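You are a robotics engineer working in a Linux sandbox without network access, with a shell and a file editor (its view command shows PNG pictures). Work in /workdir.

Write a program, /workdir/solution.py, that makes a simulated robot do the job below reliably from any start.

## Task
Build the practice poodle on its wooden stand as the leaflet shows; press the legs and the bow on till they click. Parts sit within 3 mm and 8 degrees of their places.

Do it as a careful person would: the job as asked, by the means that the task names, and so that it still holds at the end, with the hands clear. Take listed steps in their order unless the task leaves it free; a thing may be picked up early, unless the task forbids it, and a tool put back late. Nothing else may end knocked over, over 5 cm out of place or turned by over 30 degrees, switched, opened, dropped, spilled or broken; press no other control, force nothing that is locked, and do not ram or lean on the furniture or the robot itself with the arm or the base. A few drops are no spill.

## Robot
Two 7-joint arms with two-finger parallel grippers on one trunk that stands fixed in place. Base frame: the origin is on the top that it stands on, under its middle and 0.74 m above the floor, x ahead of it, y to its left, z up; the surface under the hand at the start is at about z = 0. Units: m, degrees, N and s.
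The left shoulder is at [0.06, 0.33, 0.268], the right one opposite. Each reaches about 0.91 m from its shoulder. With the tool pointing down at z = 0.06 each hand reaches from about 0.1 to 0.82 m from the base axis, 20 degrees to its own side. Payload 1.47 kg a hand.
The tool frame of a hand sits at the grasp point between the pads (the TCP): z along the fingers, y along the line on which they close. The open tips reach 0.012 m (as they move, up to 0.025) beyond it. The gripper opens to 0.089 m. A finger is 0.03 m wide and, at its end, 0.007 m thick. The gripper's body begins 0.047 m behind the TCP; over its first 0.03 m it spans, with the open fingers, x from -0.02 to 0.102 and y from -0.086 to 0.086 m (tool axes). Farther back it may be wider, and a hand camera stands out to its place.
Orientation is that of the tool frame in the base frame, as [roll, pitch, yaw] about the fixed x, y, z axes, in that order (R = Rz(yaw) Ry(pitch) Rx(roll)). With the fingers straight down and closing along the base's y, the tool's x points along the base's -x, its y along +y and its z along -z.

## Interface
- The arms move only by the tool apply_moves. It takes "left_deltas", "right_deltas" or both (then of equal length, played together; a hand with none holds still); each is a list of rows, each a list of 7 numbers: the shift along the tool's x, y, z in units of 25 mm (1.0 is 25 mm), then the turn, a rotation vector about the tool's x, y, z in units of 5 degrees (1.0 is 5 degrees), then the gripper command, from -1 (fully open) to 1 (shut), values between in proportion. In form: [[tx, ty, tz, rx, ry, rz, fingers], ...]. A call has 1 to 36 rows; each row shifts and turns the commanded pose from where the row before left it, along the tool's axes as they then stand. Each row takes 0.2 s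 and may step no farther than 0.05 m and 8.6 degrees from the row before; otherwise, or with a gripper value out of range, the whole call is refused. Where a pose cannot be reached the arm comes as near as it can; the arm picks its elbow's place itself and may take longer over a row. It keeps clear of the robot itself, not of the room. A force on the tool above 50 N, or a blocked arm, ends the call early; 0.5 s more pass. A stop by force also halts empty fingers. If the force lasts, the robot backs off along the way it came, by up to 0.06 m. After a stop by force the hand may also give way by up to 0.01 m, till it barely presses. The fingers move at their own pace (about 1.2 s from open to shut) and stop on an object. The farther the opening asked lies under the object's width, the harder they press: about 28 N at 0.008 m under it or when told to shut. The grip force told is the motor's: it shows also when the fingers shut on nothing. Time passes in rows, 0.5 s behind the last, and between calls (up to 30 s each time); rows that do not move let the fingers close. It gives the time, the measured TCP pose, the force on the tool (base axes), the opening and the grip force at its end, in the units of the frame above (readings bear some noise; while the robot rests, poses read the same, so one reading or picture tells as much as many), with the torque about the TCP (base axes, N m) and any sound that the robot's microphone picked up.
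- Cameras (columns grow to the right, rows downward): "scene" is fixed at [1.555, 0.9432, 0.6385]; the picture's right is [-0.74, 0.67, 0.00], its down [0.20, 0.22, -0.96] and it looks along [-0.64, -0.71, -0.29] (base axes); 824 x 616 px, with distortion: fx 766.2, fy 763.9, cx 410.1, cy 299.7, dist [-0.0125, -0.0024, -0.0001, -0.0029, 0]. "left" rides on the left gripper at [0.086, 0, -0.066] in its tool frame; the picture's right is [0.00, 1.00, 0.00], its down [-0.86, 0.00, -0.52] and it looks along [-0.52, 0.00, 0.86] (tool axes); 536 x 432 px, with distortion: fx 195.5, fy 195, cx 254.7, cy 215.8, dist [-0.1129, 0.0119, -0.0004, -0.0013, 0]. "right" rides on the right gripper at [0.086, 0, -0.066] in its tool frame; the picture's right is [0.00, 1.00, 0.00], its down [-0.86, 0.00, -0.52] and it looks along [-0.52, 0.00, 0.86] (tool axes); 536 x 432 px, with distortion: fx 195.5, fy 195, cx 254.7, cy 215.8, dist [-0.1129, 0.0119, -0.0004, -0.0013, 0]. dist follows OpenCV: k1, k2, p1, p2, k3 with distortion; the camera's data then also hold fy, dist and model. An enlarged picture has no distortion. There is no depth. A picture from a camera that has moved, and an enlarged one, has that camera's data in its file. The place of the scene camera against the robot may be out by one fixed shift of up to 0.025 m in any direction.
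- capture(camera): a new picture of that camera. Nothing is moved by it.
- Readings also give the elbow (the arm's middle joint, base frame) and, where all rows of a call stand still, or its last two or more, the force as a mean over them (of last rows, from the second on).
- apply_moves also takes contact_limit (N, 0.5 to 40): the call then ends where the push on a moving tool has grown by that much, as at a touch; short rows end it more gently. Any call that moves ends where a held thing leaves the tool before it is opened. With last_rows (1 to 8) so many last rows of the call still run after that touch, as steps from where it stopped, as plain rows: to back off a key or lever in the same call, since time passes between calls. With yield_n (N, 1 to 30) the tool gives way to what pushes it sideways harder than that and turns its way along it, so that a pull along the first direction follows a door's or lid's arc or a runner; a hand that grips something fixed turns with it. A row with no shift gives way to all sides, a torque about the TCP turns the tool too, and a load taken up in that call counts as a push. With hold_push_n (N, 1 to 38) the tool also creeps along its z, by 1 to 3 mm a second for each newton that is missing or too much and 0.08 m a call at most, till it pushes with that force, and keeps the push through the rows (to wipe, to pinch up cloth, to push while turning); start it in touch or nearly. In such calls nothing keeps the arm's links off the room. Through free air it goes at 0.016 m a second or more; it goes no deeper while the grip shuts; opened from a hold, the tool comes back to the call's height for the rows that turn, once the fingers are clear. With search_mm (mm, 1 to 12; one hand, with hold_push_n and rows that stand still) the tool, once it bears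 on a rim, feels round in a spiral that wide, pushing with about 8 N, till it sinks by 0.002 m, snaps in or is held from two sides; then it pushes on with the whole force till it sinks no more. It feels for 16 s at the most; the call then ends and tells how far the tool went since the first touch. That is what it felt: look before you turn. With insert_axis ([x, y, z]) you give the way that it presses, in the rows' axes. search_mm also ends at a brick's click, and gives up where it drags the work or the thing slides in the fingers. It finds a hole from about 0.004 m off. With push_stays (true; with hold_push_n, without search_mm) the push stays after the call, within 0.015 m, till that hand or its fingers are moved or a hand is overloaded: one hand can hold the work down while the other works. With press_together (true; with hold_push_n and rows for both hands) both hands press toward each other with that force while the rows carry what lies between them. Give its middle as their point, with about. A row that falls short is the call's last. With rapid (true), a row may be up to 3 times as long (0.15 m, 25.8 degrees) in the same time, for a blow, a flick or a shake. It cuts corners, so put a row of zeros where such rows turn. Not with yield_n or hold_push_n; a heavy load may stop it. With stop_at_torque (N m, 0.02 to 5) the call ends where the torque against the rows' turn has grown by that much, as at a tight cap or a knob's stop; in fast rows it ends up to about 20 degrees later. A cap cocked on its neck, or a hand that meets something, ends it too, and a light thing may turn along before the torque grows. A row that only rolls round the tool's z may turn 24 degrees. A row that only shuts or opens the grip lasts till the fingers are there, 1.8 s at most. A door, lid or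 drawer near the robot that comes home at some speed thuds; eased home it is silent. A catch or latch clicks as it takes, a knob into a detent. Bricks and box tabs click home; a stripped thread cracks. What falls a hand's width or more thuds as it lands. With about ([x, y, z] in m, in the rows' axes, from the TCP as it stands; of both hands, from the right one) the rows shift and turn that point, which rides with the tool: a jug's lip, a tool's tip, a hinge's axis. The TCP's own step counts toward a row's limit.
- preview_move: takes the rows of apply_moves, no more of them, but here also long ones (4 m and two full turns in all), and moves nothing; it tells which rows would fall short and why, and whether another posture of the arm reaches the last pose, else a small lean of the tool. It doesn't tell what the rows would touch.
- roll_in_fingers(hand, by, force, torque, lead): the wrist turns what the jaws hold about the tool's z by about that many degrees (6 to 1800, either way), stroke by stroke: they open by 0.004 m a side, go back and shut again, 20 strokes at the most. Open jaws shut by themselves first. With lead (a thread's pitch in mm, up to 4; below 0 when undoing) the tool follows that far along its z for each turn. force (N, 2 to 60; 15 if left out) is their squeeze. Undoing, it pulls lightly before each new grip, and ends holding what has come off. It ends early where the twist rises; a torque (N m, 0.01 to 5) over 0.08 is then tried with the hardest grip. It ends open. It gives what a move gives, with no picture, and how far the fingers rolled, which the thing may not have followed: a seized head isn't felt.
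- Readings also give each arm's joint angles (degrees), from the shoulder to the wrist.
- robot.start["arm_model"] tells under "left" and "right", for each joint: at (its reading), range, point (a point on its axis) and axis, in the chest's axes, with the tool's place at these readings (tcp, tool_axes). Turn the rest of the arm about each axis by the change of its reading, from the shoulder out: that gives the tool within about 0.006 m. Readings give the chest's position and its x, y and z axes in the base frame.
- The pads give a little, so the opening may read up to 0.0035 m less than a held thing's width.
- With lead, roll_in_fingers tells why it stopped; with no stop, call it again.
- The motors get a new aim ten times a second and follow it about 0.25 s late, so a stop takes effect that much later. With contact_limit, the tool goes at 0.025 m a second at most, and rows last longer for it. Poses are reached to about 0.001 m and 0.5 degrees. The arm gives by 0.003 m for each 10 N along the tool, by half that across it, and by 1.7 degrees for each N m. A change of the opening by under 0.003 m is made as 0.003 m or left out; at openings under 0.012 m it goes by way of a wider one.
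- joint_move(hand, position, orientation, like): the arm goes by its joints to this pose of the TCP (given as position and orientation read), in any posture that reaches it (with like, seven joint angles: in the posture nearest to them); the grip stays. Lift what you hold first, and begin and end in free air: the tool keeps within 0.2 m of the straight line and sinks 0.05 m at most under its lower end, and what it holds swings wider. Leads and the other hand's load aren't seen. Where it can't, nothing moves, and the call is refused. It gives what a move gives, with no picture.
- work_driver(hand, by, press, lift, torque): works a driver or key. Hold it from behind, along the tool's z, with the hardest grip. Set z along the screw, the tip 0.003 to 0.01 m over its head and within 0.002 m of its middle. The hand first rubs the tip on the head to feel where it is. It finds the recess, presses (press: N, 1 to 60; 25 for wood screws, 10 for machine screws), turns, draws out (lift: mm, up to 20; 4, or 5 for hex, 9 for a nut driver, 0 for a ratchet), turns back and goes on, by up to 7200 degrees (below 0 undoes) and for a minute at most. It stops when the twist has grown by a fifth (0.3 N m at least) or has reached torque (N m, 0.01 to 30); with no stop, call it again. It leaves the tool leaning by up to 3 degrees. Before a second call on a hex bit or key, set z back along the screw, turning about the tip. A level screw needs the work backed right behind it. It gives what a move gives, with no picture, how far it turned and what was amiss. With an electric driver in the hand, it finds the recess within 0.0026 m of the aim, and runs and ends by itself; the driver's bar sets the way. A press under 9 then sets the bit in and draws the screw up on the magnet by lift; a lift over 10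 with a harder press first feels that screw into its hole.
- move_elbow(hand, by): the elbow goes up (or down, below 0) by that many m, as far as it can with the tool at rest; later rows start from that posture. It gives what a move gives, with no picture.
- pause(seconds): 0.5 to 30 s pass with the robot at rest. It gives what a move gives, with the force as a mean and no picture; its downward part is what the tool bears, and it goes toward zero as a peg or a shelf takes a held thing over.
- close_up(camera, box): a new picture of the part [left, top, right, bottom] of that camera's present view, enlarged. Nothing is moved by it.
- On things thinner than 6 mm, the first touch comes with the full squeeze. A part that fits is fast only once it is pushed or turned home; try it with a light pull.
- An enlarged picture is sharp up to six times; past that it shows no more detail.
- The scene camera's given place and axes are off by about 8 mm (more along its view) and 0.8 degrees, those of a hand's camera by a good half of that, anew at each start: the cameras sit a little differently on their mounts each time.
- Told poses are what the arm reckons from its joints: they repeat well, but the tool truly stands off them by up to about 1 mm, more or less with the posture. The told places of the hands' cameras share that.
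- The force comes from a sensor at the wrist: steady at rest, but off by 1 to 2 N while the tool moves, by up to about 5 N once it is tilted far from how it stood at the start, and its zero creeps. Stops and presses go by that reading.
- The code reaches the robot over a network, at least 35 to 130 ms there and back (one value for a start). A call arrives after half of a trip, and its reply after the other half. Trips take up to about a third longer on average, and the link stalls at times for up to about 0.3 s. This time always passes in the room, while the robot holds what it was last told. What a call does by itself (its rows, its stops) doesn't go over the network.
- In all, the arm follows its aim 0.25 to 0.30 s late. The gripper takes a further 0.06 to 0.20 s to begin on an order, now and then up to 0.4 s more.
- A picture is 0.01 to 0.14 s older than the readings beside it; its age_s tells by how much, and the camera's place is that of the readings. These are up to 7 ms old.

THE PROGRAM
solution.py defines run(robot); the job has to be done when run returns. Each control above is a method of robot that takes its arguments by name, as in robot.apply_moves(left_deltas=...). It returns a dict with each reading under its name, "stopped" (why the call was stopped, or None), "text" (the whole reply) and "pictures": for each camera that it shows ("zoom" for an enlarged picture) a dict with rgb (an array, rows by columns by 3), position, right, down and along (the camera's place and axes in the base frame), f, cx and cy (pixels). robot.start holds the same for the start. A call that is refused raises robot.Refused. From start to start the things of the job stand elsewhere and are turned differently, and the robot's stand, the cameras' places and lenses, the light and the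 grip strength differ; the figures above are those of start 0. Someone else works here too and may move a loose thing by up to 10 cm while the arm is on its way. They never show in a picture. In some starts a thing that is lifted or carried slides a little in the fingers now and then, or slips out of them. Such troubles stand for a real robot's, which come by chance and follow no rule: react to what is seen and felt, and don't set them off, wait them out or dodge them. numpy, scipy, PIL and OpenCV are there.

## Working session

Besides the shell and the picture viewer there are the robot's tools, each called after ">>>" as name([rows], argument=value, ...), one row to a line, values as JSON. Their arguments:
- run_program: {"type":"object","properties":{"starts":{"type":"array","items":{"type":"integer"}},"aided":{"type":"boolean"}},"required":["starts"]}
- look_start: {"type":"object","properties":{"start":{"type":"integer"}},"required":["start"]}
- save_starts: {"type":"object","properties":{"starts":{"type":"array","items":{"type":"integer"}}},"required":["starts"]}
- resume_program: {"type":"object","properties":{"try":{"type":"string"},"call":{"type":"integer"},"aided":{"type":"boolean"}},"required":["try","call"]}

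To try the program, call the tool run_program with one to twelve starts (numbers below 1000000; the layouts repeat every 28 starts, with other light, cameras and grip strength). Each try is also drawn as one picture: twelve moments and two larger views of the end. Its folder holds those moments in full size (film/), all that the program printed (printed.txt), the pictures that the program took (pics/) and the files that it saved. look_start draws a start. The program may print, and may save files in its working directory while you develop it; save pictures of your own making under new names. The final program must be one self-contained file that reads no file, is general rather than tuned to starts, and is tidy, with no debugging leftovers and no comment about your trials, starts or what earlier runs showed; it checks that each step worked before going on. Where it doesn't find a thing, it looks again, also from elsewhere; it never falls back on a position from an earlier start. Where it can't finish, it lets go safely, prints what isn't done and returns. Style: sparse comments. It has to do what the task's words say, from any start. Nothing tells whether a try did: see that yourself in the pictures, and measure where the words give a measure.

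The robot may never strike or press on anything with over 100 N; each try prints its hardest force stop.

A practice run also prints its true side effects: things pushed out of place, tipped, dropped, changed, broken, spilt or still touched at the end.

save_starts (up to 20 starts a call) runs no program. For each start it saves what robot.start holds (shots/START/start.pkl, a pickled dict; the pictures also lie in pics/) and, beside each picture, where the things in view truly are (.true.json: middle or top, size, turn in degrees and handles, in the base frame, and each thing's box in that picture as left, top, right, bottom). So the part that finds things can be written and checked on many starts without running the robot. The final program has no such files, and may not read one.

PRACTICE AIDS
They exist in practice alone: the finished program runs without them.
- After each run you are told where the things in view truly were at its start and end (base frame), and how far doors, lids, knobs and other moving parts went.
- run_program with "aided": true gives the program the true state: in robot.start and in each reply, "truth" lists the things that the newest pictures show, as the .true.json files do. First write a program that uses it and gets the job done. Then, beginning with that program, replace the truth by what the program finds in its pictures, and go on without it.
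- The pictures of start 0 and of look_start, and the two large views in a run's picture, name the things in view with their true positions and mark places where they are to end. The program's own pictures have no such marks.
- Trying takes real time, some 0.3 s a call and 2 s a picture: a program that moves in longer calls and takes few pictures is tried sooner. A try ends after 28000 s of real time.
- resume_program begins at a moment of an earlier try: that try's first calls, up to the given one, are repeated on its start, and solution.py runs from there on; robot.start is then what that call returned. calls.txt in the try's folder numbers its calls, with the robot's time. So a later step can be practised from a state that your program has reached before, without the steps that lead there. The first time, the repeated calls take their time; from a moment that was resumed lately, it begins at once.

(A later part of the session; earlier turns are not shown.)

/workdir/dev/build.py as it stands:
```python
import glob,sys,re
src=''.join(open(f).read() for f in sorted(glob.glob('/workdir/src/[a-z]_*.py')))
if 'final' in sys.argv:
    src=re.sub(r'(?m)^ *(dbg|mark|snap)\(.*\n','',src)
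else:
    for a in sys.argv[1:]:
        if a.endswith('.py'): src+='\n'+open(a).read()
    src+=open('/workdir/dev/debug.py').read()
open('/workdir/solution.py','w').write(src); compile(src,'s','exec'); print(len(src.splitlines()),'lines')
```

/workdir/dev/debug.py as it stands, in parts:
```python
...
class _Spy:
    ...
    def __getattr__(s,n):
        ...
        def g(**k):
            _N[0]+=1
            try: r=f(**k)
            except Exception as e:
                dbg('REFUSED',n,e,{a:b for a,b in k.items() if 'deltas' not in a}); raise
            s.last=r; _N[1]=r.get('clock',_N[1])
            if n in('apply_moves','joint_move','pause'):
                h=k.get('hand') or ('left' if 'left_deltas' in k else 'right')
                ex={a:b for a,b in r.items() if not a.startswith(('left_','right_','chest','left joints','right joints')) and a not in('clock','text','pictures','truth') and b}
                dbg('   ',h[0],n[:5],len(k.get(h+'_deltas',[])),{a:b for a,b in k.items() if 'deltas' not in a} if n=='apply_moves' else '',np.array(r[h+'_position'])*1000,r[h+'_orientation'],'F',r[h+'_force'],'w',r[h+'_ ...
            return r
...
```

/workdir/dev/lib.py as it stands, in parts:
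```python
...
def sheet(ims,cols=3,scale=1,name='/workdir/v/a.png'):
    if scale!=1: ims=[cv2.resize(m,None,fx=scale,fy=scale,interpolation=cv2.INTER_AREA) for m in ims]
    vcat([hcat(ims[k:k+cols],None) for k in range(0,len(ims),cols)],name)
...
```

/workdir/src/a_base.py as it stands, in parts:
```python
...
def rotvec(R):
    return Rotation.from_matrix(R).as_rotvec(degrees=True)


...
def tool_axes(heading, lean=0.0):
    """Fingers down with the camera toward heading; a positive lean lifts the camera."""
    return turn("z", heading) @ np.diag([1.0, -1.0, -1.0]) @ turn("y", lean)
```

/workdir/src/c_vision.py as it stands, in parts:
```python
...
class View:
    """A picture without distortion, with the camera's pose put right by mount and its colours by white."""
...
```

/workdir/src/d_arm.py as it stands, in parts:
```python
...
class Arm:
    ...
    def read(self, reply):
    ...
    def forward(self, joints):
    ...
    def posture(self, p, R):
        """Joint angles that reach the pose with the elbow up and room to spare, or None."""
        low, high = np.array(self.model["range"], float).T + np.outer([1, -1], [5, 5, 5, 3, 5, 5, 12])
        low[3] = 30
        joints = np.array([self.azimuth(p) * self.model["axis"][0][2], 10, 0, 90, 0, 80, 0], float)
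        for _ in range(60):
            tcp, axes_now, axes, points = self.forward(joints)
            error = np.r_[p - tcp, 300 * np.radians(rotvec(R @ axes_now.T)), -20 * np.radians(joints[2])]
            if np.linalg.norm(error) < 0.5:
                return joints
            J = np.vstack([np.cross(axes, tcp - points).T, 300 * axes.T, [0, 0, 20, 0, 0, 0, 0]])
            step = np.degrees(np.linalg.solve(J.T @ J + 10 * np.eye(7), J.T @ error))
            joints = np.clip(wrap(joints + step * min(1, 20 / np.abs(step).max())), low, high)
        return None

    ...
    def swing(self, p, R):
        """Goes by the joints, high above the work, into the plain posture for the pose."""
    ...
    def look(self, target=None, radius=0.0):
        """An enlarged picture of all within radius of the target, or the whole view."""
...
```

```bash
cd /workdir && sed -n '/STEP 0/q;p' runs/011_start0/log.txt | grep -E "joint|cal " | cut -c1-230 | sed 's/F \[.*w [0-9.]* [0-9.]*//' | head -40; sed -n '/STEP 0/,/STEP 1/p' runs/011_start0/log.txt | grep -v -E "sharp|pic" | cut -c1-330; for s in 0 7; do sed -n '/STEP 4/,$p' runs/011_start$s/log.txt | grep -v -E "sharp|pic" | grep '^\['| cut -c1-250; done
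```

```text
[1 4]     l joint 0  [309.9 362.7 420.1] [-180.0, -20.2, 0.2]  [-10, -57, 0, 133, 3, 83, -10] 
[2 5]     r joint 0  [ 432.6 -212.2  337.6] [173.6, -2.0, 132.5]  [34, -22, -16, 121, -1, 75, -112] {'stopped': 'stopped (right hand): the arm was blocked (forearm on something outside); the commanded
[3 6]     l joint 0  [310.  362.9 420.1] [-180.0, -20.2, 0.1]  [-10, -57, 0, 133, 3, 83, -10] {'hardest press of base, trunk or arm so far': '37 N', 'stops so far': 1}
[5 9]     l joint 0  [465.7  90.9 189.9] [-179.9, 0.1, -30.3]  [26, 2, 4, 120, 0, 57, 0] {'hardest press of base, trunk or arm so far': '37 N', 'stops so far': 1}
[7 13]     l joint 0  [539.9  46.9 130.1] [180.0, 0.0, -140.4]  [28, 22, 1, 104, 0, 53, -109] {'hardest press of base, trunk or arm so far': '37 N', 'stops so far': 1}
[9 16]     l joint 0  [540.2  47.4 130. ] [-180.0, 0.0, -30.7]  [30, 22, 0, 104, 0, 53, 0] {'hardest press of base, trunk or arm so far': '37 N', 'stops so far': 1}
[11 19]     l joint 0  [540.1  47.4 130.5] [179.9, 0.1, 79.6]  [32, 22, -2, 104, 1, 53, 109] {'hardest press of base, trunk or arm so far': '37 N', 'stops so far': 1}
[13 22]     l joint 0  [540.1  47.2 110.1] [-179.8, 20.0, 29.6]  [24, 32, 0, 90, 16, 69, 46] {'hardest press of base, trunk or arm so far': '37 N', 'stops so far': 1}
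[14 22] cal left 20 0.04 0.11 [ -0.   -5.6  -2.2  -0.2   0.1   0.4 523.7  90.2  38.  524.4  -5.7  38.1 563.7  90.5  37.9 564.4  -5.4  38. ]
[15 24]     l joint 0  [492.4 333.  420.1] [179.9, -10.0, 0.6]  [0, -15, 0, 103, 0, 81, 0] {'hardest press of base, trunk or arm so far': '37 N', 'stops so far': 1}
[17 29]     l joint 0  [310.8 362.8 420.5] [179.8, -20.0, 0.0]  [-10, -57, 0, 133, 3, 83, -10] {'hardest press of base, trunk or arm so far': '37 N', 'stops so far': 1}
[18 31]     r joint 0  [ 429.2 -212.   334.8] [173.9, -2.1, 130.6]  [27, -22, -10, 122, 0, 74, -112] {'stopped': 'stopped (right hand): the arm was blocked (forearm on something outside); the commanded
[20 34]     r joint 0  [474.5 -23.4 189.8] [-179.9, 0.1, 36.6]  [35, 10, 1, 110, 0, 59, 0] {'hardest press of base, trunk or arm so far': '44 N', 'stops so far': 2}
[22 37]     r joint 0  [543.6  27.7 130.2] [-180.0, -0.3, -73.5]  [37, 30, -1, 91, 0, 58, 109] {'hardest press of base, trunk or arm so far': '44 N', 'stops so far': 2}
[24 40]     r joint 0  [543.4  27.2 130.4] [179.9, 0.2, 36.6]  [35, 30, 1, 91, 0, 58, 0] {'hardest press of base, trunk or arm so far': '44 N', 'stops so far': 2}
[26 43]     r joint 0  [543.6  27.9 129.7] [179.9, 0.1, 146.5]  [33, 30, 3, 91, -2, 57, -108] {'hardest press of base, trunk or arm so far': '44 N', 'stops so far': 2}
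[28 45]     r joint 0  [543.8  27.4 110.2] [-179.9, 19.9, 96.5]  [41, 42, 0, 75, -17, 74, -47] {'hardest press of base, trunk or arm so far': '44 N', 'stops so far': 2}
[29 45] cal right 19 0.07 0.26 [  1.5  -3.2  -1.8   0.7   0.5  -0.3 523.9  89.1  38.1 524.7  -6.6  38.  563.8  89.4  38.  564.5  -6.3  37.9]
[30 48]     r joint 0  [ 390.7 -255.1  420.4] [179.9, -10.1, 12.8]  [12, -32, 0, 117, 0, 84, 0] {'hardest press of base, trunk or arm so far': '44 N', 'stops so far': 2}
[32 53]     r joint 0  [ 352.7 -330.1  419.6] [-179.5, -16.4, 4.8]  [-2, -46, 0, 128, 2, 82, -6] {'stopped': 'stopped (right hand): the arm was blocked (upper arm on something outside); the commanded 
[32 53] STEP 0 leg
[33 54]     r joint 0  [ 422.2 -255.5  419.8] [-179.9, -10.1, 11.5] F [0.0, 0.0, 0.3] w 88.9 0.1 [11, -27, 0, 113, 0, 83, 0] {'hardest press of base, trunk or arm so far': '252 N', 'stops so far': 3}
[34 54] placing 7.93 45.44 15.0
[34 54] grasp 9.97 15.0 10.66
[35 58]     r apply 15 {} [ 526.1 -188.6  156.2] [179.7, -0.1, 14.8] F [0.0, 0.1, 0.1] w 28.1 0.1 [13, 7, 4, 119, -1, 52, 2] {'hardest press of base, trunk or arm so far': '252 N', 'stops so far': 3}
[36 58]   seen 15  | leg [ 610.  -165.9    4. ] 0.0 s0.81
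[36 58]   seen 15  | leg [ 609.8 -166.     4. ] 0.0 s0.75
[37 60]     r apply 6 {} [ 610.1 -166.3  156.1] [179.7, -0.1, 14.8] F [0.1, -0.1, 0.2] w 28.1 0.0 [13, 23, 3, 98, -2, 58, 3] {'hardest press of base, trunk or arm so far': '252 N', 'stops so far': 3}
[38 60]   seen 16  | leg [ 610.  -166.1    4. ] 0.0 s0.75
[38 60]   seen 16  | leg [ 610.1 -165.9    4. ] 0.0 s0.69
[39 62]     r apply 7 {} [ 609.4 -166.3   86.4] [179.7, -0.1, 14.8] F [0.3, 0.0, 0.4] w 28.1 0.1 [13, 28, 3, 102, -2, 49, 3] {'hardest press of base, trunk or arm so far': '252 N', 'stops so far': 3}
[40 63]     r apply 2 {'contact_limit': 5} [ 610.  -166.2   79.2] [179.7, -0.2, 14.8] F [0.3, 0.0, 0.2] w 28.1 0.1 [13, 29, 3, 102, -2, 48, 3] {'hardest press of base, trunk or arm so far': '252 N', 'stops so far': 3}
[41 65]     r apply 2 {} [ 609.7 -166.    79. ] [-180.0, 0.0, 14.8] F [0.2, 0.0, 0.1] w 16.1 28.1 [13, 29, 3, 102, -2, 48, 3] {'hardest press of base, trunk or arm so far': '252 N', 'stops so far': 3}
[41 65] hold [ 0.1 -0.  75. ] 16.1
[42 65]   seen 17  | leg [ 609.8 -166.     4. ] 0.0 s0.00
[42 65] placing 7.93 45.44 15.0
[43 70]     r apply 21 {} [462.9  27.3 195.9] [-179.8, 0.0, 45.3] F [0.1, 0.1, 0.0] w 16.1 28.2 [26, 15, 16, 103, -4, 61, 0] {'hardest press of base, trunk or arm so far': '252 N', 'stops so far': 3}
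[44 70]   seen 18  | stand [543.9  42.2   0. ] 90.4 s0.86
[45 70]   seen 19 peg | stand [544.2  41.4   0. ] 90.4 s0.83
[46 73]     r apply 13 {} [524.2  89.3 142.3] [179.8, -0.2, 45.3] F [0.0, 0.1, 0.1] w 16.1 28.0 [31, 35, 15, 83, -9, 62, 2] {'hardest press of base, trunk or arm so far': '252 N', 'stops so far': 3}
[47 73]   seen 20 peg | stand [544.2  41.2   0. ] 90.4 s0.70
[47 73] pegdiff [-0.1  0.2 -0. ]
[48 73]   seen 21  | leg [524.7  89.4  67.3] 30.5 s0.00
[49 75]     r apply 6 {} [524.   89.2 114.8] [179.8, -0.2, 45.3] F [0.2, 0.1, 0.0] w 16.1 27.9 [31, 37, 14, 84, -10, 59, 2] {'hardest press of base, trunk or arm so far': '252 N', 'stops so far': 3}
[49 75] landing [ 0.2 -0.  -0.2]
[50 77]     r apply 6 {'contact_limit': 4} [523.8  89.3 110.3] [179.8, -0.1, 45.3] F [-0.4, 0.0, 0.1] w 16.1 27.9 [31, 37, 14, 85, -10, 58, 3] {'stopped': "stopped in row 6 (right hand): the force on the tool changed by as much as was asked; the commanded pose now lies on the row's line, as far along as the tool got", 'hardest p
[50 77] inserted False [-0.   0.1 17.3] [-0.4  0.   0.1]
[51 84]     r apply 32 {'contact_limit': 36} [524.4  90.3  92.5] [179.8, -0.5, 45.3] F [-8.9, -8.3, 21.9] w 16.1 28.4 [31, 38, 14, 86, -11, 56, 3] {'heard': 'snap', 'hardest press of base, trunk or arm so far': '252 N', 'stops so far': 3}
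[51 84] pressed [ 0.6  1.1 -0.5] [-8.9 -8.3 21.9]
[52 85]     r apply 3 {} [523.8  89.6  92.1] [-179.9, -0.2, 45.2] F [0.7, 1.1, -1.6] w 16.1 27.7 [31, 38, 14, 86, -10, 56, 3] {'hardest press of base, trunk or arm so far': '252 N', 'stops so far': 3}
[53 86]     r apply 2 {} [523.8  89.   92.7] [-179.9, 0.3, 45.2] F [0.1, 0.4, 0.0] w 24.4 0.1 [31, 39, 14, 85, -10, 57, 3] {'hardest press of base, trunk or arm so far': '252 N', 'stops so far': 3}
[54 88]     r apply 6 {} [524.1  89.1 164.7] [-179.9, 0.3, 45.2] F [0.2, 0.2, -0.2] w 24.4 0.1 [30, 34, 15, 80, -9, 66, 2] {'hardest press of base, trunk or arm so far': '252 N', 'stops so far': 3}
[55 88]   seen 22 check [-0.1  0.   0. ] | leg [523.8  89.4  18. ] 30.6 s0.45
[55 88] STEP 1 leg
[128 197] STEP 4 ankle pompom
[129 199]     r joint 0  [ 421.4 -256.4  420.2] [-179.8, -10.0, 11.3] F [-0.4, 0.3, 0.2] w 24.4 0.0 [11, -27, 0, 113, 0, 83, 0] {'hardest press of base, trunk or arm so far': '252 N', 'stops so far': 3}
[130 199] placing 3.11 30.4 3.34
[130 199] grasp 9.18 60.0 15.0
[131 204]     r apply 17 {} [ 501.5 -236.3  104.7] [-179.9, 0.0, 60.0] F [-0.3, 0.2, 0.0] w 45.5 0.2 [17, 7, -5, 130, 1, 42, -48] {'hardest press of base, trunk or arm so far': '252 N', 'stops so far': 3}
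[132 204]   seen 51  | ankle pompom [ 545.  -160.9    4. ] 0.0 s0.80
[132 204]   seen 51  | ankle pompom [ 545.1 -160.8    4. ] 0.0 s0.87
[133 206]     r apply 6 {} [ 544.9 -160.5  104.4] [-180.0, 0.0, 60.0] F [-0.1, 0.2, 0.0] w 45.5 0.1 [21, 17, -2, 116, 0, 46, -41] {'hardest press of base, trunk or arm so far': '252 N', 'stops so far': 3}
[134 206]   seen 52  | ankle pompom [ 545.2 -160.     4. ] 0.0 s0.78
[134 206]   seen 52  | ankle pompom [ 545.1 -160.2    4. ] 0.0 s0.89
[135 207]     r apply 6 {} [ 544.7 -160.7   46.8] [-180.0, 0.0, 60.0] F [-0.2, 0.3, 0.2] w 45.5 0.0 [20, 23, -1, 118, 1, 38, -41] {'hardest press of base, trunk or arm so far': '252 N', 'stops so far': 3}
[136 208]     r apply 2 {'contact_limit': 5} [ 544.5 -160.9   38.5] [-180.0, 0.0, 60.0] F [-0.2, 0.3, 0.3] w 45.5 0.0 [20, 24, -1, 118, 1, 36, -41] {'hardest press of base, trunk or arm so far': '252 N', 'stops so far': 3}
[137 210]     r apply 2 {} [ 544.8 -160.8   39.7] [-180.0, -0.1, 60.0] F [-0.1, 0.4, 0.2] w 27.3 16.0 [20, 24, -1, 118, 1, 37, -41] {'hardest press of base, trunk or arm so far': '252 N', 'stops so far': 3}
[137 210] hold [ 0.   0.3 35.7] 27.3
[137 210] Traceback (most recent call last):
[128 203] STEP 4 ankle pompom
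[129 205]     r joint 0  [ 431.6 -215.1  419.6] [179.9, -10.0, 17.3] F [-0.2, -0.1, 0.6] w 24.4 0.1 [14, -23, 1, 110, 0, 82, 0] {'hardest press of base, trunk or arm so far': '112 N', 'stops so far': 3}
[130 205] placing 2.97 30.95 3.34
[130 205] grasp 9.3 60.0 11.67
[131 209]     r apply 16 {} [ 497.3 -181.4  105.2] [-180.0, 0.0, 60.1] F [-0.5, -0.4, 0.7] w 45.6 0.0 [19, 8, 0, 128, 0, 43, -41] {'hardest press of base, trunk or arm so far': '112 N', 'stops so far': 3}
[132 209]   seen 51  | ankle pompom [ 541.1 -106.9    4. ] 0.0 s0.80
[132 209]   seen 51  | ankle pompom [ 541.1 -106.8    4. ] 0.0 s0.93
[133 211]     r apply 6 {} [ 541.1 -106.6  105.5] [-180.0, 0.1, 60.1] F [-0.2, -0.2, 0.7] w 45.6 0.0 [25, 19, -1, 112, 0, 47, -35] {'hardest press of base, trunk or arm so far': '112 N', 'stops so far': 3}
[134 211]   seen 52  | ankle pompom [ 540.6 -107.     4. ] 0.0 s0.77
[134 211]   seen 52  | ankle pompom [ 540.6 -107.2    4. ] 0.0 s0.93
[135 213]     r apply 6 {} [ 542.9 -107.5   51.3] [179.5, -0.1, 60.0] F [-0.5, -1.3, 6.9] w 46.0 1.0 [25, 25, 0, 114, 0, 39, -35] {'hardest press of base, trunk or arm so far': '112 N', 'stops so far': 3}
[136 214]     r apply 2 {'contact_limit': 5} [ 541.4 -106.2   41.6] [179.8, 0.0, 60.1] F [-1.4, -0.1, 4.3] w 46.8 0.1 [25, 26, 0, 114, 0, 38, -35] {'hardest press of base, trunk or arm so far': '112 N', 'stops so far': 3}
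[137 216]     r apply 2 {} [ 541.5 -107.3   39.8] [179.8, 0.0, 60.1] F [-0.3, -0.2, 0.8] w 22.1 0.1 [25, 27, 0, 114, 0, 38, -35] {'hardest press of base, trunk or arm so far': '112 N', 'stops so far': 3}
[137 216] hold [ 0.2 -0.7 35.8] 22.1
[137 216] Traceback (most recent call last):
```

```bash
cd /workdir && sed -i "s/'left joints','right joints')/'left joints','right joints','hardest','stops so')/" dev/debug.py && cat > dev/p2.py <<'E'
def run(robot):
    a=Arm(robot,'left')
    for p,h,l in (([620,50,420],-130+360,100),([450,120,480],-125,95),([200,60,520],-100,95)):
        try: a.swing(np.array(p,float),tool_axes(h,l))
        except Exception as e: print(e); continue
        a.look(np.array([-50,-400,520.]),400)
E
python dev/build.py dev/p2.py
```

```text
1007 lines
```

>>> run_program(starts=[0], aided=true)

```text
start 0: the program ran to its end; ended at 7 s after 4 calls; force stops 0; side effects: none; picture: runs/012_start0/film.png
truly, at the start (base frame, m): poodle stand middle [0.544, 0.042, 0.019], turned -90.0 degrees; ankle pompom middle [0.532, -0.324, 0.018], turned 85.0 degrees; ankle pompom middle [0.536, -0.269, 0.018], turned 85.0 degrees; ankle pompom middle [0.541, -0.214, 0.018], turned 85.0 degrees; ankle pompom middle [0.545, -0.16, 0.018], turned 85.0 degrees; poodle body middle [0.397, -0.248, 0.064], turned 85.0 degrees; hip rosette middle [0.469, -0.319, 0.014], turned 85.0 degrees; hip rosette middle [0.474, -0.259, 0.014], turned 85.0 degrees; poodle tail middle [0.48, -0.154, 0.032], turned 85.0 degrees; tail pompom middle [0.478, -0.204, 0.02], turned 85.0 degrees; neck ruff middle [0.64, 0.234, 0.016], turned 82.0 degrees; poodle collar middle [0.485, 0.486, 0.006], turned 20.0 degrees; poodle head middle [0.454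, 0.275, 0.041], turned 82.0 degrees; poodle ear middle [0.53, 0.239, 0.025], turned 82.0 degrees; poodle ear middle [0.598, 0.303, 0.025], turned 85.0 degrees; topknot middle [0.478, 0.401, 0.015], turned -85.0 degrees
truly, at the end (base frame, m): poodle stand middle [0.544, 0.042, 0.019], turned -90.0 degrees; ankle pompom middle [0.532, -0.324, 0.018], turned 85.0 degrees; ankle pompom middle [0.536, -0.269, 0.018], turned 85.0 degrees; ankle pompom middle [0.541, -0.214, 0.018], turned 85.0 degrees; ankle pompom middle [0.545, -0.16, 0.018], turned 85.0 degrees; poodle body middle [0.397, -0.248, 0.064], turned 85.0 degrees; hip rosette middle [0.469, -0.319, 0.014], turned 85.0 degrees; hip rosette middle [0.474, -0.259, 0.014], turned 85.0 degrees; poodle tail middle [0.48, -0.154, 0.032], turned 85.0 degrees; tail pompom middle [0.478, -0.204, 0.02], turned 85.0 degrees; neck ruff middle [0.64, 0.234, 0.016], turned 82.0 degrees; poodle collar middle [0.485, 0.486, 0.006], turned 20.0 degrees; poodle head middle [0.454, 0.275, 0.041], turned 82.0 degrees; poodle ear middle [0.53, 0.239, 0.025], turned 82.0 degrees; poodle ear middle [0.598, 0.303, 0.025], turned 85.0 degrees; topknot middle [0.478, 0.401, 0.015], turned -85.0 degrees
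out of the left arm's reach
real 9 cpu 0 calls [4, 7.2] pics 2
```

```bash
cd /workdir && cat runs/012_start0/log.txt | cut -c1-200; cat > /tmp/a.py <<'E'
exec(open('/workdir/dev/lib.py').read())
L=pickle.load(open('runs/012_start0/log.pkl','rb'))
sheet([cv2.resize(z['rgb'],None,fx=1.5,fy=1.5) for z in L],2)
E
python /tmp/a.py
```

```text
[1 2]     l joint 0  [450.4 119.7 480.5] [1.2, -85.0, 53.8] F [1.9, 1.2, 0.4] w 88.9 0.0 [-3, 15, 0, 95, 79, 128, -112] 
[2 2]   pic 0 run/run
[3 7]     l joint 0  [200.3  60.4 519.7] [-0.7, -85.0, 80.8] F [1.8, 1.7, 0.7] w 88.9 0.1 [73, -45, -45, 143, -104, -56, 66] 
[4 7]   pic 1 run/run
```

View /workdir/v/a.png

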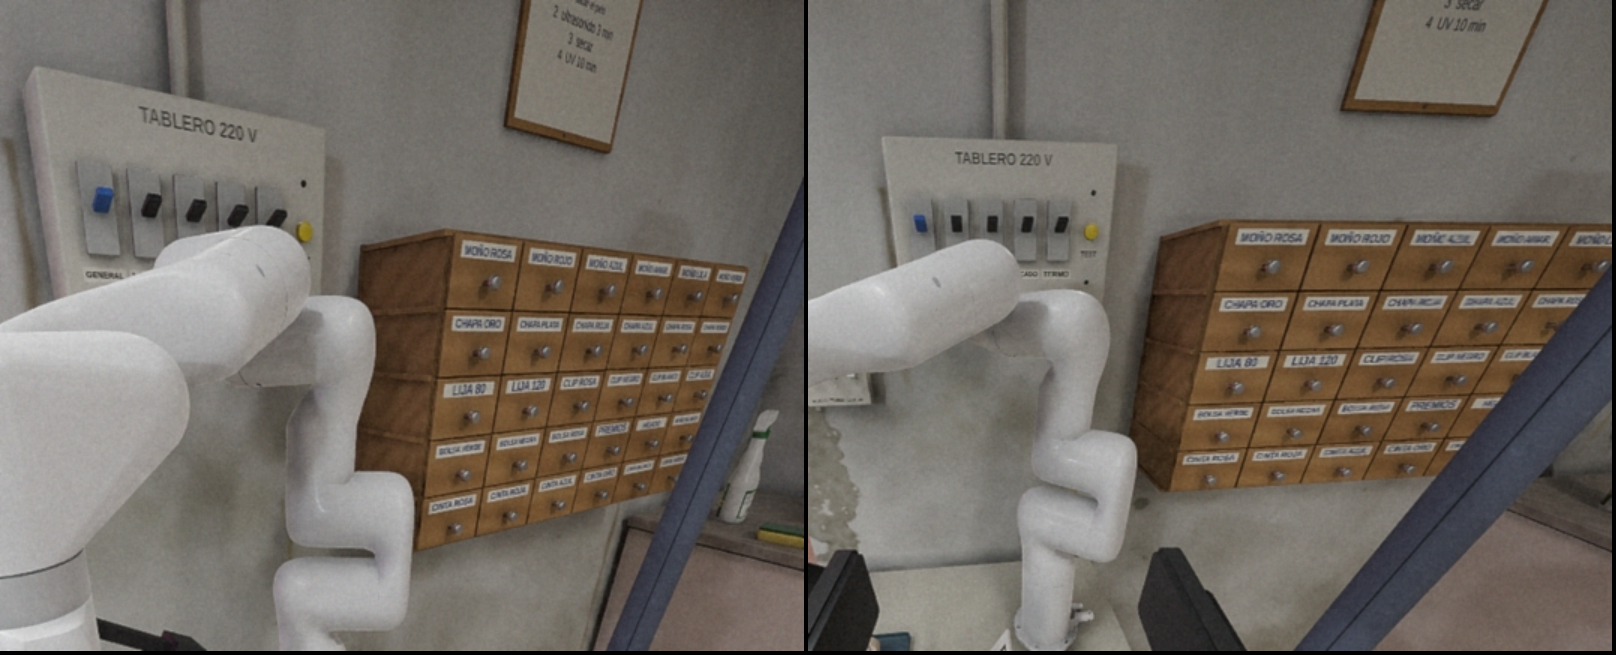

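```bash
cd /workdir && cat > /tmp/a.py <<'E'
exec(open('/workdir/dev/lib.py').read())
L=pickle.load(open('runs/012_start0/log.pkl','rb'))
V=[View(z,np.array([0,-5.6,-2.2,-.2,.1,.4]),np.full(3,200.)) for z in L]
def tri(uvs):
    M=np.zeros((3,3));b=np.zeros(3)
    for v,uv in zip(V,uvs):
        d=v.axes@np.r_[(np.array(uv)/1.5-v.centre)/v.f,1]; d/=np.linalg.norm(d); Q=np.eye(3)-np.outer(d,d); M+=Q;b+=Q@v.eye
    return np.linalg.solve(M,b).round()
for n,u in dict(pTL=((38,68),(76,137)),pTR=((325,128),(309,145)),blue=((102,200),(112,222)),yel=((305,231),(283,231)),cTL=((452,229),(419,220)),cBL=((418,549),(360,491)),cback=((361,245),(353,237)),knob=((495,283),(463,268)),knob5=((695,297),(728,267))).items(): print(n,tri(u))
for i in range(28):
    s=pickle.load(open(f'shots/{i}/start.pkl','rb'))
    T={t['name']:t for f in glob.glob(f'shots/{i}/pics/*.true.json') for t in json.load(open(f))['things']}
    b=T['poodle body']; c=s['pictures']['scene']
    print(i,np.array(b['centre'][:2])*1000,b['yaw'],'head',np.array(T['poodle head']['centre'][:2])*1000,T['poodle head']['yaw'],'elbow',(np.array(s['right_elbow'])*1000).round(),'cam',np.array(c['position']))
ims=[pickle.load(open(f'shots/{i}/start.pkl','rb'))['pictures']['scene']['rgb'] for i in (1,2,6,7,9,14,17,21,23)]
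sheet(ims,3,0.7)
E
python /tmp/a.py
```

```text
pTL [ 269. -512.  797.]
pTR [ -58. -483.  796.]
blue [ 232. -486.  697.]
yel [ -28. -480.  690.]
cTL [-178. -372.  691.]
cBL [-176. -363.  270.]
cback [-188. -547.  693.]
knob [-237. -339.  633.]
knob5 [-304. -127.  615.]
0 [ 397. -248.] 85.0 head [454. 275.] 82.0 elbow [  75. -343.  565.] cam [1.55 0.94 0.64]
1 [ 461. -291.] 87.0 head [453. 252.] 88.0 elbow [  98. -497.  511.] cam [1.12 1.08 0.74]
2 [ 406. -305.] 87.0 head [469. 241.] 81.0 elbow [  39. -450.  540.] cam [1.64 0.78 0.94]
3 [ 433. -211.] 88.0 head [429. 322.] 88.0 elbow [  56. -359.  564.] cam [1.34 0.92 1.31]
4 [ 388. -271.] 89.0 head [384. 264.] 89.0 elbow [  52. -426.  550.] cam [1.56 0.95 0.67]
5 [ 367. -237.] 82.0 head [432. 291.] 83.0 elbow [  41. -361.  563.] cam [1.59 1.28 1.03]
6 [ 581. -267.] 132.0 head [218. 128.] 131.0 elbow [ 125. -391.  552.] cam [1.52 0.86 1.48]
7 [ 408. -217.] 94.0 head [372. 304.] 92.0 elbow [  89. -312.  564.] cam [0.94 1.09 1.18]
8 [ 399. -268.] 86.0 head [416. 276.] 87.0 elbow [  40. -390.  559.] cam [1.09 1.13 0.71]
9 [ 410. -318.] 89.0 head [426. 223.] 87.0 elbow [  32. -412.  553.] cam [1.08 0.99 1.03]
10 [ 374. -236.] 87.0 head [419. 314.] 86.0 elbow [   2. -359.  559.] cam [1.69 0.82 0.65]
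11 [ 345. -269.] 86.0 head [407. 252.] 91.0 elbow [  32. -408.  554.] cam [2.03 0.72 1.48]
12 [ 394. -275.] 85.0 head [438. 232.] 79.0 elbow [  49. -430.  548.] cam [1.22 1.33 0.99]
13 [ 430. -266.] 96.0 head [362. 258.] 94.0 elbow [  32. -424.  549.] cam [0.85 0.83 0.78]
14 [ 402. -232.] 92.0 head [362. 298.] 94.0 elbow [ 243. -386.  496.] cam [1.26 1.13 0.79]
15 [ 402. -311.] 95.0 head [380. 227.] 95.0 elbow [  42. -445.  542.] cam [1.65 0.85 0.82]
16 [ 399. -242.] 93.0 head [386. 306.] 91.0 elbow [  48. -352.  565.] cam [1.56 1.   0.75]
17 [ 413. -290.] 81.0 head [448. 219.] 86.0 elbow [  15. -455.  534.] cam [1.31 0.76 1.25]
18 [ 383. -346.] 88.0 head [423. 201.] 87.0 elbow [ 114. -457.  532.] cam [1.52 0.41 0.96]
19 [ 397. -291.] 84.0 head [435. 250.] 84.0 elbow [  60. -411.  554.] cam [1.39 0.6  0.61]
20 [ 442. -224.] 90.0 head [414. 300.] 90.0 elbow [   7. -392.  554.] cam [1.02 0.81 0.82]
21 [ 590. -336.] 132.0 head [233.  58.] 132.0 elbow [ 114. -489.  513.] cam [0.48 0.85 0.83]
22 [ 356. -254.] 83.0 head [412. 274.] 83.0 elbow [  63. -402.  557.] cam [1.76 0.5  1.35]
23 [ 415. -222.] 86.0 head [446. 316.] 86.0 elbow [  37. -360.  563.] cam [1.57 0.44 0.89]
24 [ 467. -311.] 94.0 head [432. 226.] 91.0 elbow [  39. -448.  541.] cam [1.23 0.96 0.91]
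25 [ 393. -261.] 85.0 head [438. 268.] 85.0 elbow [  73. -381.  561.] cam [1.02 0.79 0.62]
26 [ 402. -229.] 84.0 head [446. 298.] 85.0 elbow [  79. -368.  563.] cam [1.62 1.23 0.88]
27 [ 399. -265.] 85.0 head [443. 261.] 85.0 elbow [  57. -416.  553.] cam [1.18 1.38 1.01]
```

View /workdir/v/a.png

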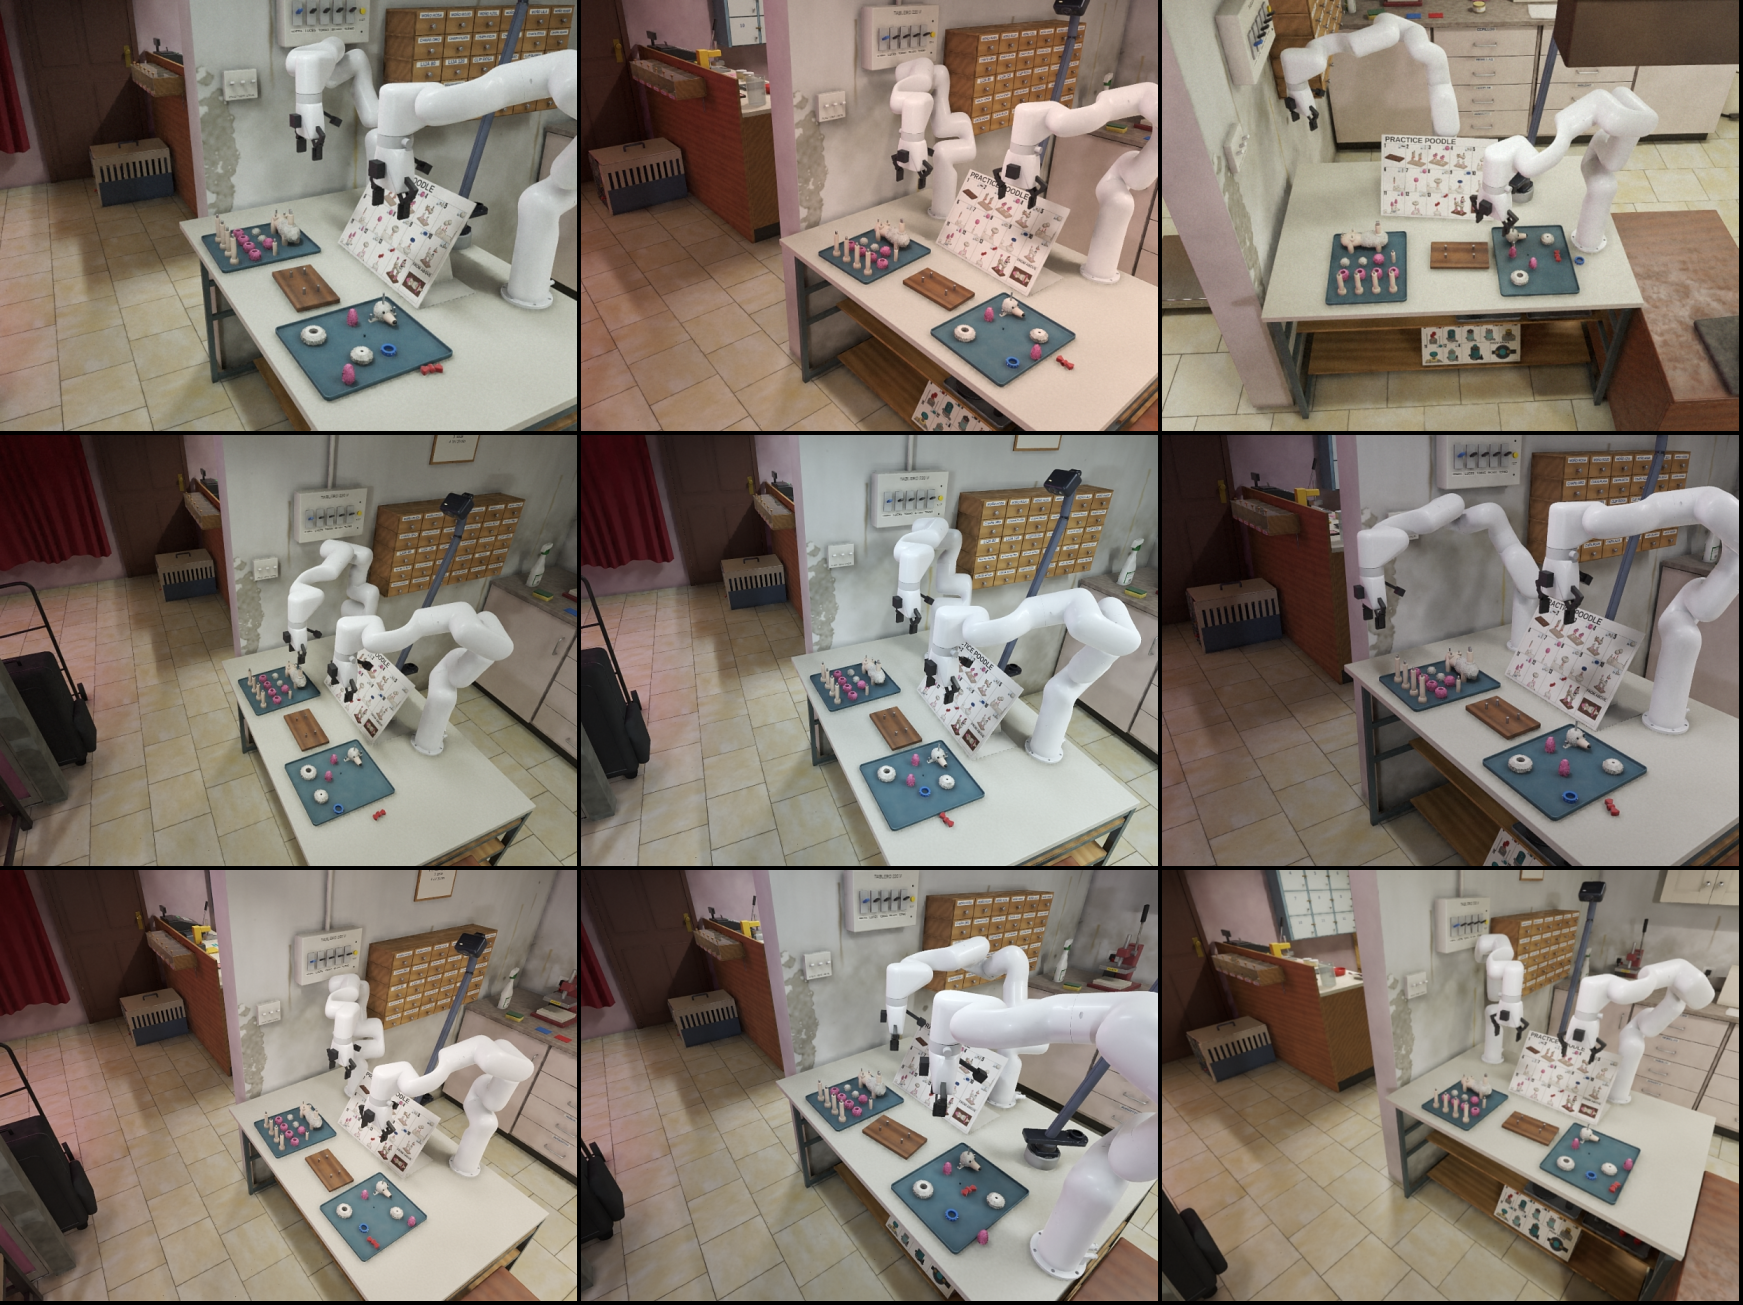

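```bash
cd /workdir && for s in 0 7; do grep -E "pegdiff|landing|inserted|pressed|heard|check|hold" runs/011_start$s/log.txt | sed 's/.*\(.heard.: [^,]*\),.*/\1/; s/^\[[0-9 ]*\] *//' | cut -c1-70 | paste -sd' ' | sed 's/hold/\nhold/g'; done; python - <<'E'
s=open('/workdir/src/d_arm.py').read()
s=s.replace('''            error = np.r_[p - tcp, 300 * np.radians(rotvec(R @ axes_now.T)), -20 * np.radians(joints[2])]
''','''            tuck = np.clip((5 - joints[1]) / 20, 0, 1) * (self.side == "right")
            swivel = np.array([-tuck, 0, 1 - tuck, 0, 0, 0, 0])
            error = np.r_[p - tcp, 300 * np.radians(rotvec(R @ axes_now.T)), 20 * np.radians(20 * tuck - swivel @ joints)]
''').replace("[0, 0, 20, 0, 0, 0, 0]])","20 * swivel])").replace('"""Joint angles that reach the pose with the elbow up and room to spare, or None."""','''"""Joint angles that reach the pose with the elbow up and room to spare, or None.

        Where the right upper arm leans back, it is tucked inward, away from the wall and what hangs there.
        """''')
open('/workdir/src/d_arm.py','w').write(s)
E
cat > /tmp/a.py <<'E'
exec(open('/workdir/dev/lib.py').read())
class Rb: start=pickle.load(open('shots/0/start.pkl','rb'))
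a=Arm(Rb,'right')
def end(q):
    _,_,ax,pt=a.forward(np.array(q,float)); e=pt[3]-115*ax[3]; return (e-[0,47*np.sqrt(1-ax[3][1]**2),0]).round(),pt[2].round()
for q in ([34,-22,-16,121,-1,75,-112],[27,-22,-10,122,0,74,-112],[-107,14,118,94,-12,92,-169],[-2,-46,0,128,2,82,-6],[14,-23,1,110,0,82,0],[12,-32,0,117,0,84,0]): print(q,*end(q))
print([int(end(pickle.load(open(f'shots/{i}/start.pkl','rb'))['right_joint angles'])[0][1]) for i in range(28)])
for p,h,l in (([480,-330,420],0,10),([430,-215,420],17,10),([367,-237,220],-90,0),([345,-269,220],-90,0),([400,-130,200],20,0),([460,-130,200],20,0),([520,-200,200],20,0),([540,-380,200],0,0),([420,-30,300],40,0),([770,-190,200],10,0)):
    t=time.time(); q=a.posture(np.array(p,float),tool_axes(h,l)); print(p,None if q is None else (q.round(),*end(q)),round(time.time()-t,3))
E
python /tmp/a.py; grep stopped runs/011_start7/log.txt | grep joint | cut -c1-220
```

```text
hold [ 0.1 -0.  75. ] 16.1 pegdiff [-0.1  0.2 -0. ] landing [ 0.2 -0.  -0.2] inserted False [-0.   0.1 17.3] [-0.4  0.   0.1] 'heard': 'snap' pressed [ 0.6  1.1 -0.5] [-8.9 -8.3 21.9] seen 22 check [-0.1  0.   0. ] | leg [523.8  89.4  18. ] 30.6 s0.45 
hold [-0.3  0.3 74.8] 16.1 pegdiff [ 0.1 -0.2  0. ] landing [ 0.3 -0.3 -0.1] inserted False [-0.4 -0.1  1.1] [-0.2  0.2  0.4] pressed [1. 1. 1.] [-8.3 -5.5 23.1] seen 31 check [-1.  -0.9  0. ] | leg [523.4  -7.7  18. ] 15.3 s0.47 
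hold [-0.3  0.3 75.6] 16.1 pegdiff [-0.1 -0.2 -0. ] landing [ 0.1 -0.1  0.8] inserted False [ 0.2 -0.  17.3] [ 0.3  0.1 -0.1] pressed [1.3 1.4 0.3] [-6.4 -5.2 20.6] seen 40 check [-1.4 -0.9  0. ] | leg [562.6  88.6  18. ] 45.3 s0.46 
hold [-0.4 -0.1 74.7] 16.1 pegdiff [ 0.2 -0.1  0. ] landing [-0.4  0.   0.6] inserted False [-0.1  0.2  1.5] [0.  0.2 0.4] pressed [1.2 1.2 1.1] [-9.9 -7.  24.1] seen 49 check [-1.  -0.5  0. ] | leg [563.4  -6.9  18. ] 30.3 s0.43 
hold [ 0.   0.3 35.7] 27.3

hold [-0.7  0.1 75.6] 16.1 pegdiff [-0.1 -0.2  0. ] landing [0.5 0.2 0.7] inserted False [ 0.3  0.2 17.7] [-0.2 -0.3  0.7] pressed [0.8 1.4 1. ] [ -8.9 -11.   25.3] seen 22 check [-1.2 -0.7  0. ] | leg [463.5 139.2  18. ] 15.7 s0.45 
hold [-0.5 -0.2 75.1] 15.6 pegdiff [-0.2 -0.5 -0. ] landing [0.1 0.3 0.5] inserted False [ 0.   0.3 17.4] [0.  0.1 0.8] pressed [1.3 1.3 1. ] [-10.   -9.4  27.2] seen 31 check [-1.  -0.9  0. ] | leg [465.7  42.9  18. ] 31.0 s0.46 
hold [-0.9  0.3 75.3] 15.6 pegdiff [-0.2 -0.1 -0. ] landing [ 0.2  0.1 -0.2] inserted False [0.3 0.6 1.5] [ 0.  -0.1  1.4] 'heard': 'snap' pressed [0.8 1.  0.4] [ -9.5 -10.3  23.3] seen 40 check [-0.2 -0.2  0. ] | leg [504.7 140.5  18. ] 31.1 s0.44 
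hold [-0.2 -0.1 75.7] 16.1 pegdiff [-0.2 -0.2  0. ] landing [ 0.1 -0.4  0.8] inserted False [0.2 0.1 1.5] [-0.3 -0.1  1.3] pressed [0.8 0.9 1. ] [-10.3  -7.4  26.6] seen 49 check [-1.1 -1.4  0. ] | leg [505.7  43.5  18. ] 45.9 s0.44 
hold [ 0.2 -0.7 35.8] 22.1
[34, -22, -16, 121, -1, 75, -112] [  53. -501.  547.] [ -31. -391.  540.]
[27, -22, -10, 122, 0, 74, -112] [  44. -490.  551.] [ -38. -380.  540.]
[-107, 14, 118, 94, -12, 92, -169] [ 114. -512.  534.] [  39. -398.  552.]
[-2, -46, 0, 128, 2, 82, -6] [-118. -441.  509.] [-151. -323.  471.]
[14, -23, 1, 110, 0, 82, 0] [  25. -468.  559.] [ -51. -358.  538.]
[12, -32, 0, 117, 0, 84, 0] [ -24. -475.  544.] [ -92. -362.  516.]
[-466, -604, -571, -482, -548, -485, -508, -435, -509, -530, -482, -526, -552, -541, -510, -567, -471, -572, -571, -534, -514, -608, -525, -480, -569, -504, -491, -539]
[480, -330, 420] (array([-20., -18.,  16., 106.,   6.,  82.,  -5.]), array([  13., -421.,  572.]), array([ -27., -298.,  546.])) 0.002
[430, -215, 420] (array([-20., -27.,  26., 111.,  14.,  84., -12.]), array([ -12., -399.,  573.]), array([ -67., -284.,  528.])) 0.001
[367, -237, 220] (array([-20., -35.,  32., 145.,  19.,  67.,  90.]), array([ -39., -383.,  569.]), array([ -97., -273.,  509.])) 0.002
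[345, -269, 220] (array([-20., -41.,  27., 149.,  19.,  69.,  85.]), array([ -75., -378.,  555.]), array([-119., -265.,  490.])) 0.002
[400, -130, 200] (array([-20., -19.,  47., 135.,  16.,  59.,  -2.]), array([  65., -397.,  584.]), array([ -28., -298.,  545.])) 0.002
[460, -130, 200] (array([  9.,  -3.,  18., 125.,   1.,  58.,   6.]), array([ 145., -433.,  564.]), array([  47., -332.,  561.])) 0.001
[520, -200, 200] (array([ 11.,   3.,   4., 118.,  -0.,  59.,  -4.]), array([ 158., -436.,  557.]), array([  76., -327.,  560.])) 0.001
[540, -380, 200] (array([ -7.,   4.,   1., 117.,  -0.,  59.,  -6.]), array([ 121., -457.,  556.]), array([  80., -333.,  560.])) 0.001
[420, -30, 300] (array([ 18.,  -2.,  21., 107.,   1.,  75.,  -1.]), array([ 163., -419.,  564.]), array([  49., -334.,  561.])) 0.001
[770, -190, 200] None 0.017
[2 9]     r joint 0  [ 361.8 -337.8  405.8] [172.8, -15.7, 30.6] F [0.1, 0.2, 0.5] w 88.8 0.1 [-4, -46, 0, 130, 3, 78, -33] {'stopped': 'stopped (right hand): the arm was blocked (forearm on something outside); the comma
[18 31]     r joint 0  [ 366.4 -340.6  403.9] [173.5, -16.3, 26.4] F [0.1, 0.2, 1.0] w 88.8 0.0 [-5, -45, 0, 130, 3, 77, -30] {'stopped': 'stopped (right hand): the arm was blocked (forearm on something outside); the com
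[32 54]     r joint 0  [ 340.8 -331.4  426. ] [-179.5, -17.3, 5.8] F [0.0, 0.3, 0.4] w 88.8 0.1 [-2, -49, 0, 128, 2, 83, -8] {'stopped': 'stopped (right hand): the arm was blocked (forearm on something outside); the comm
```

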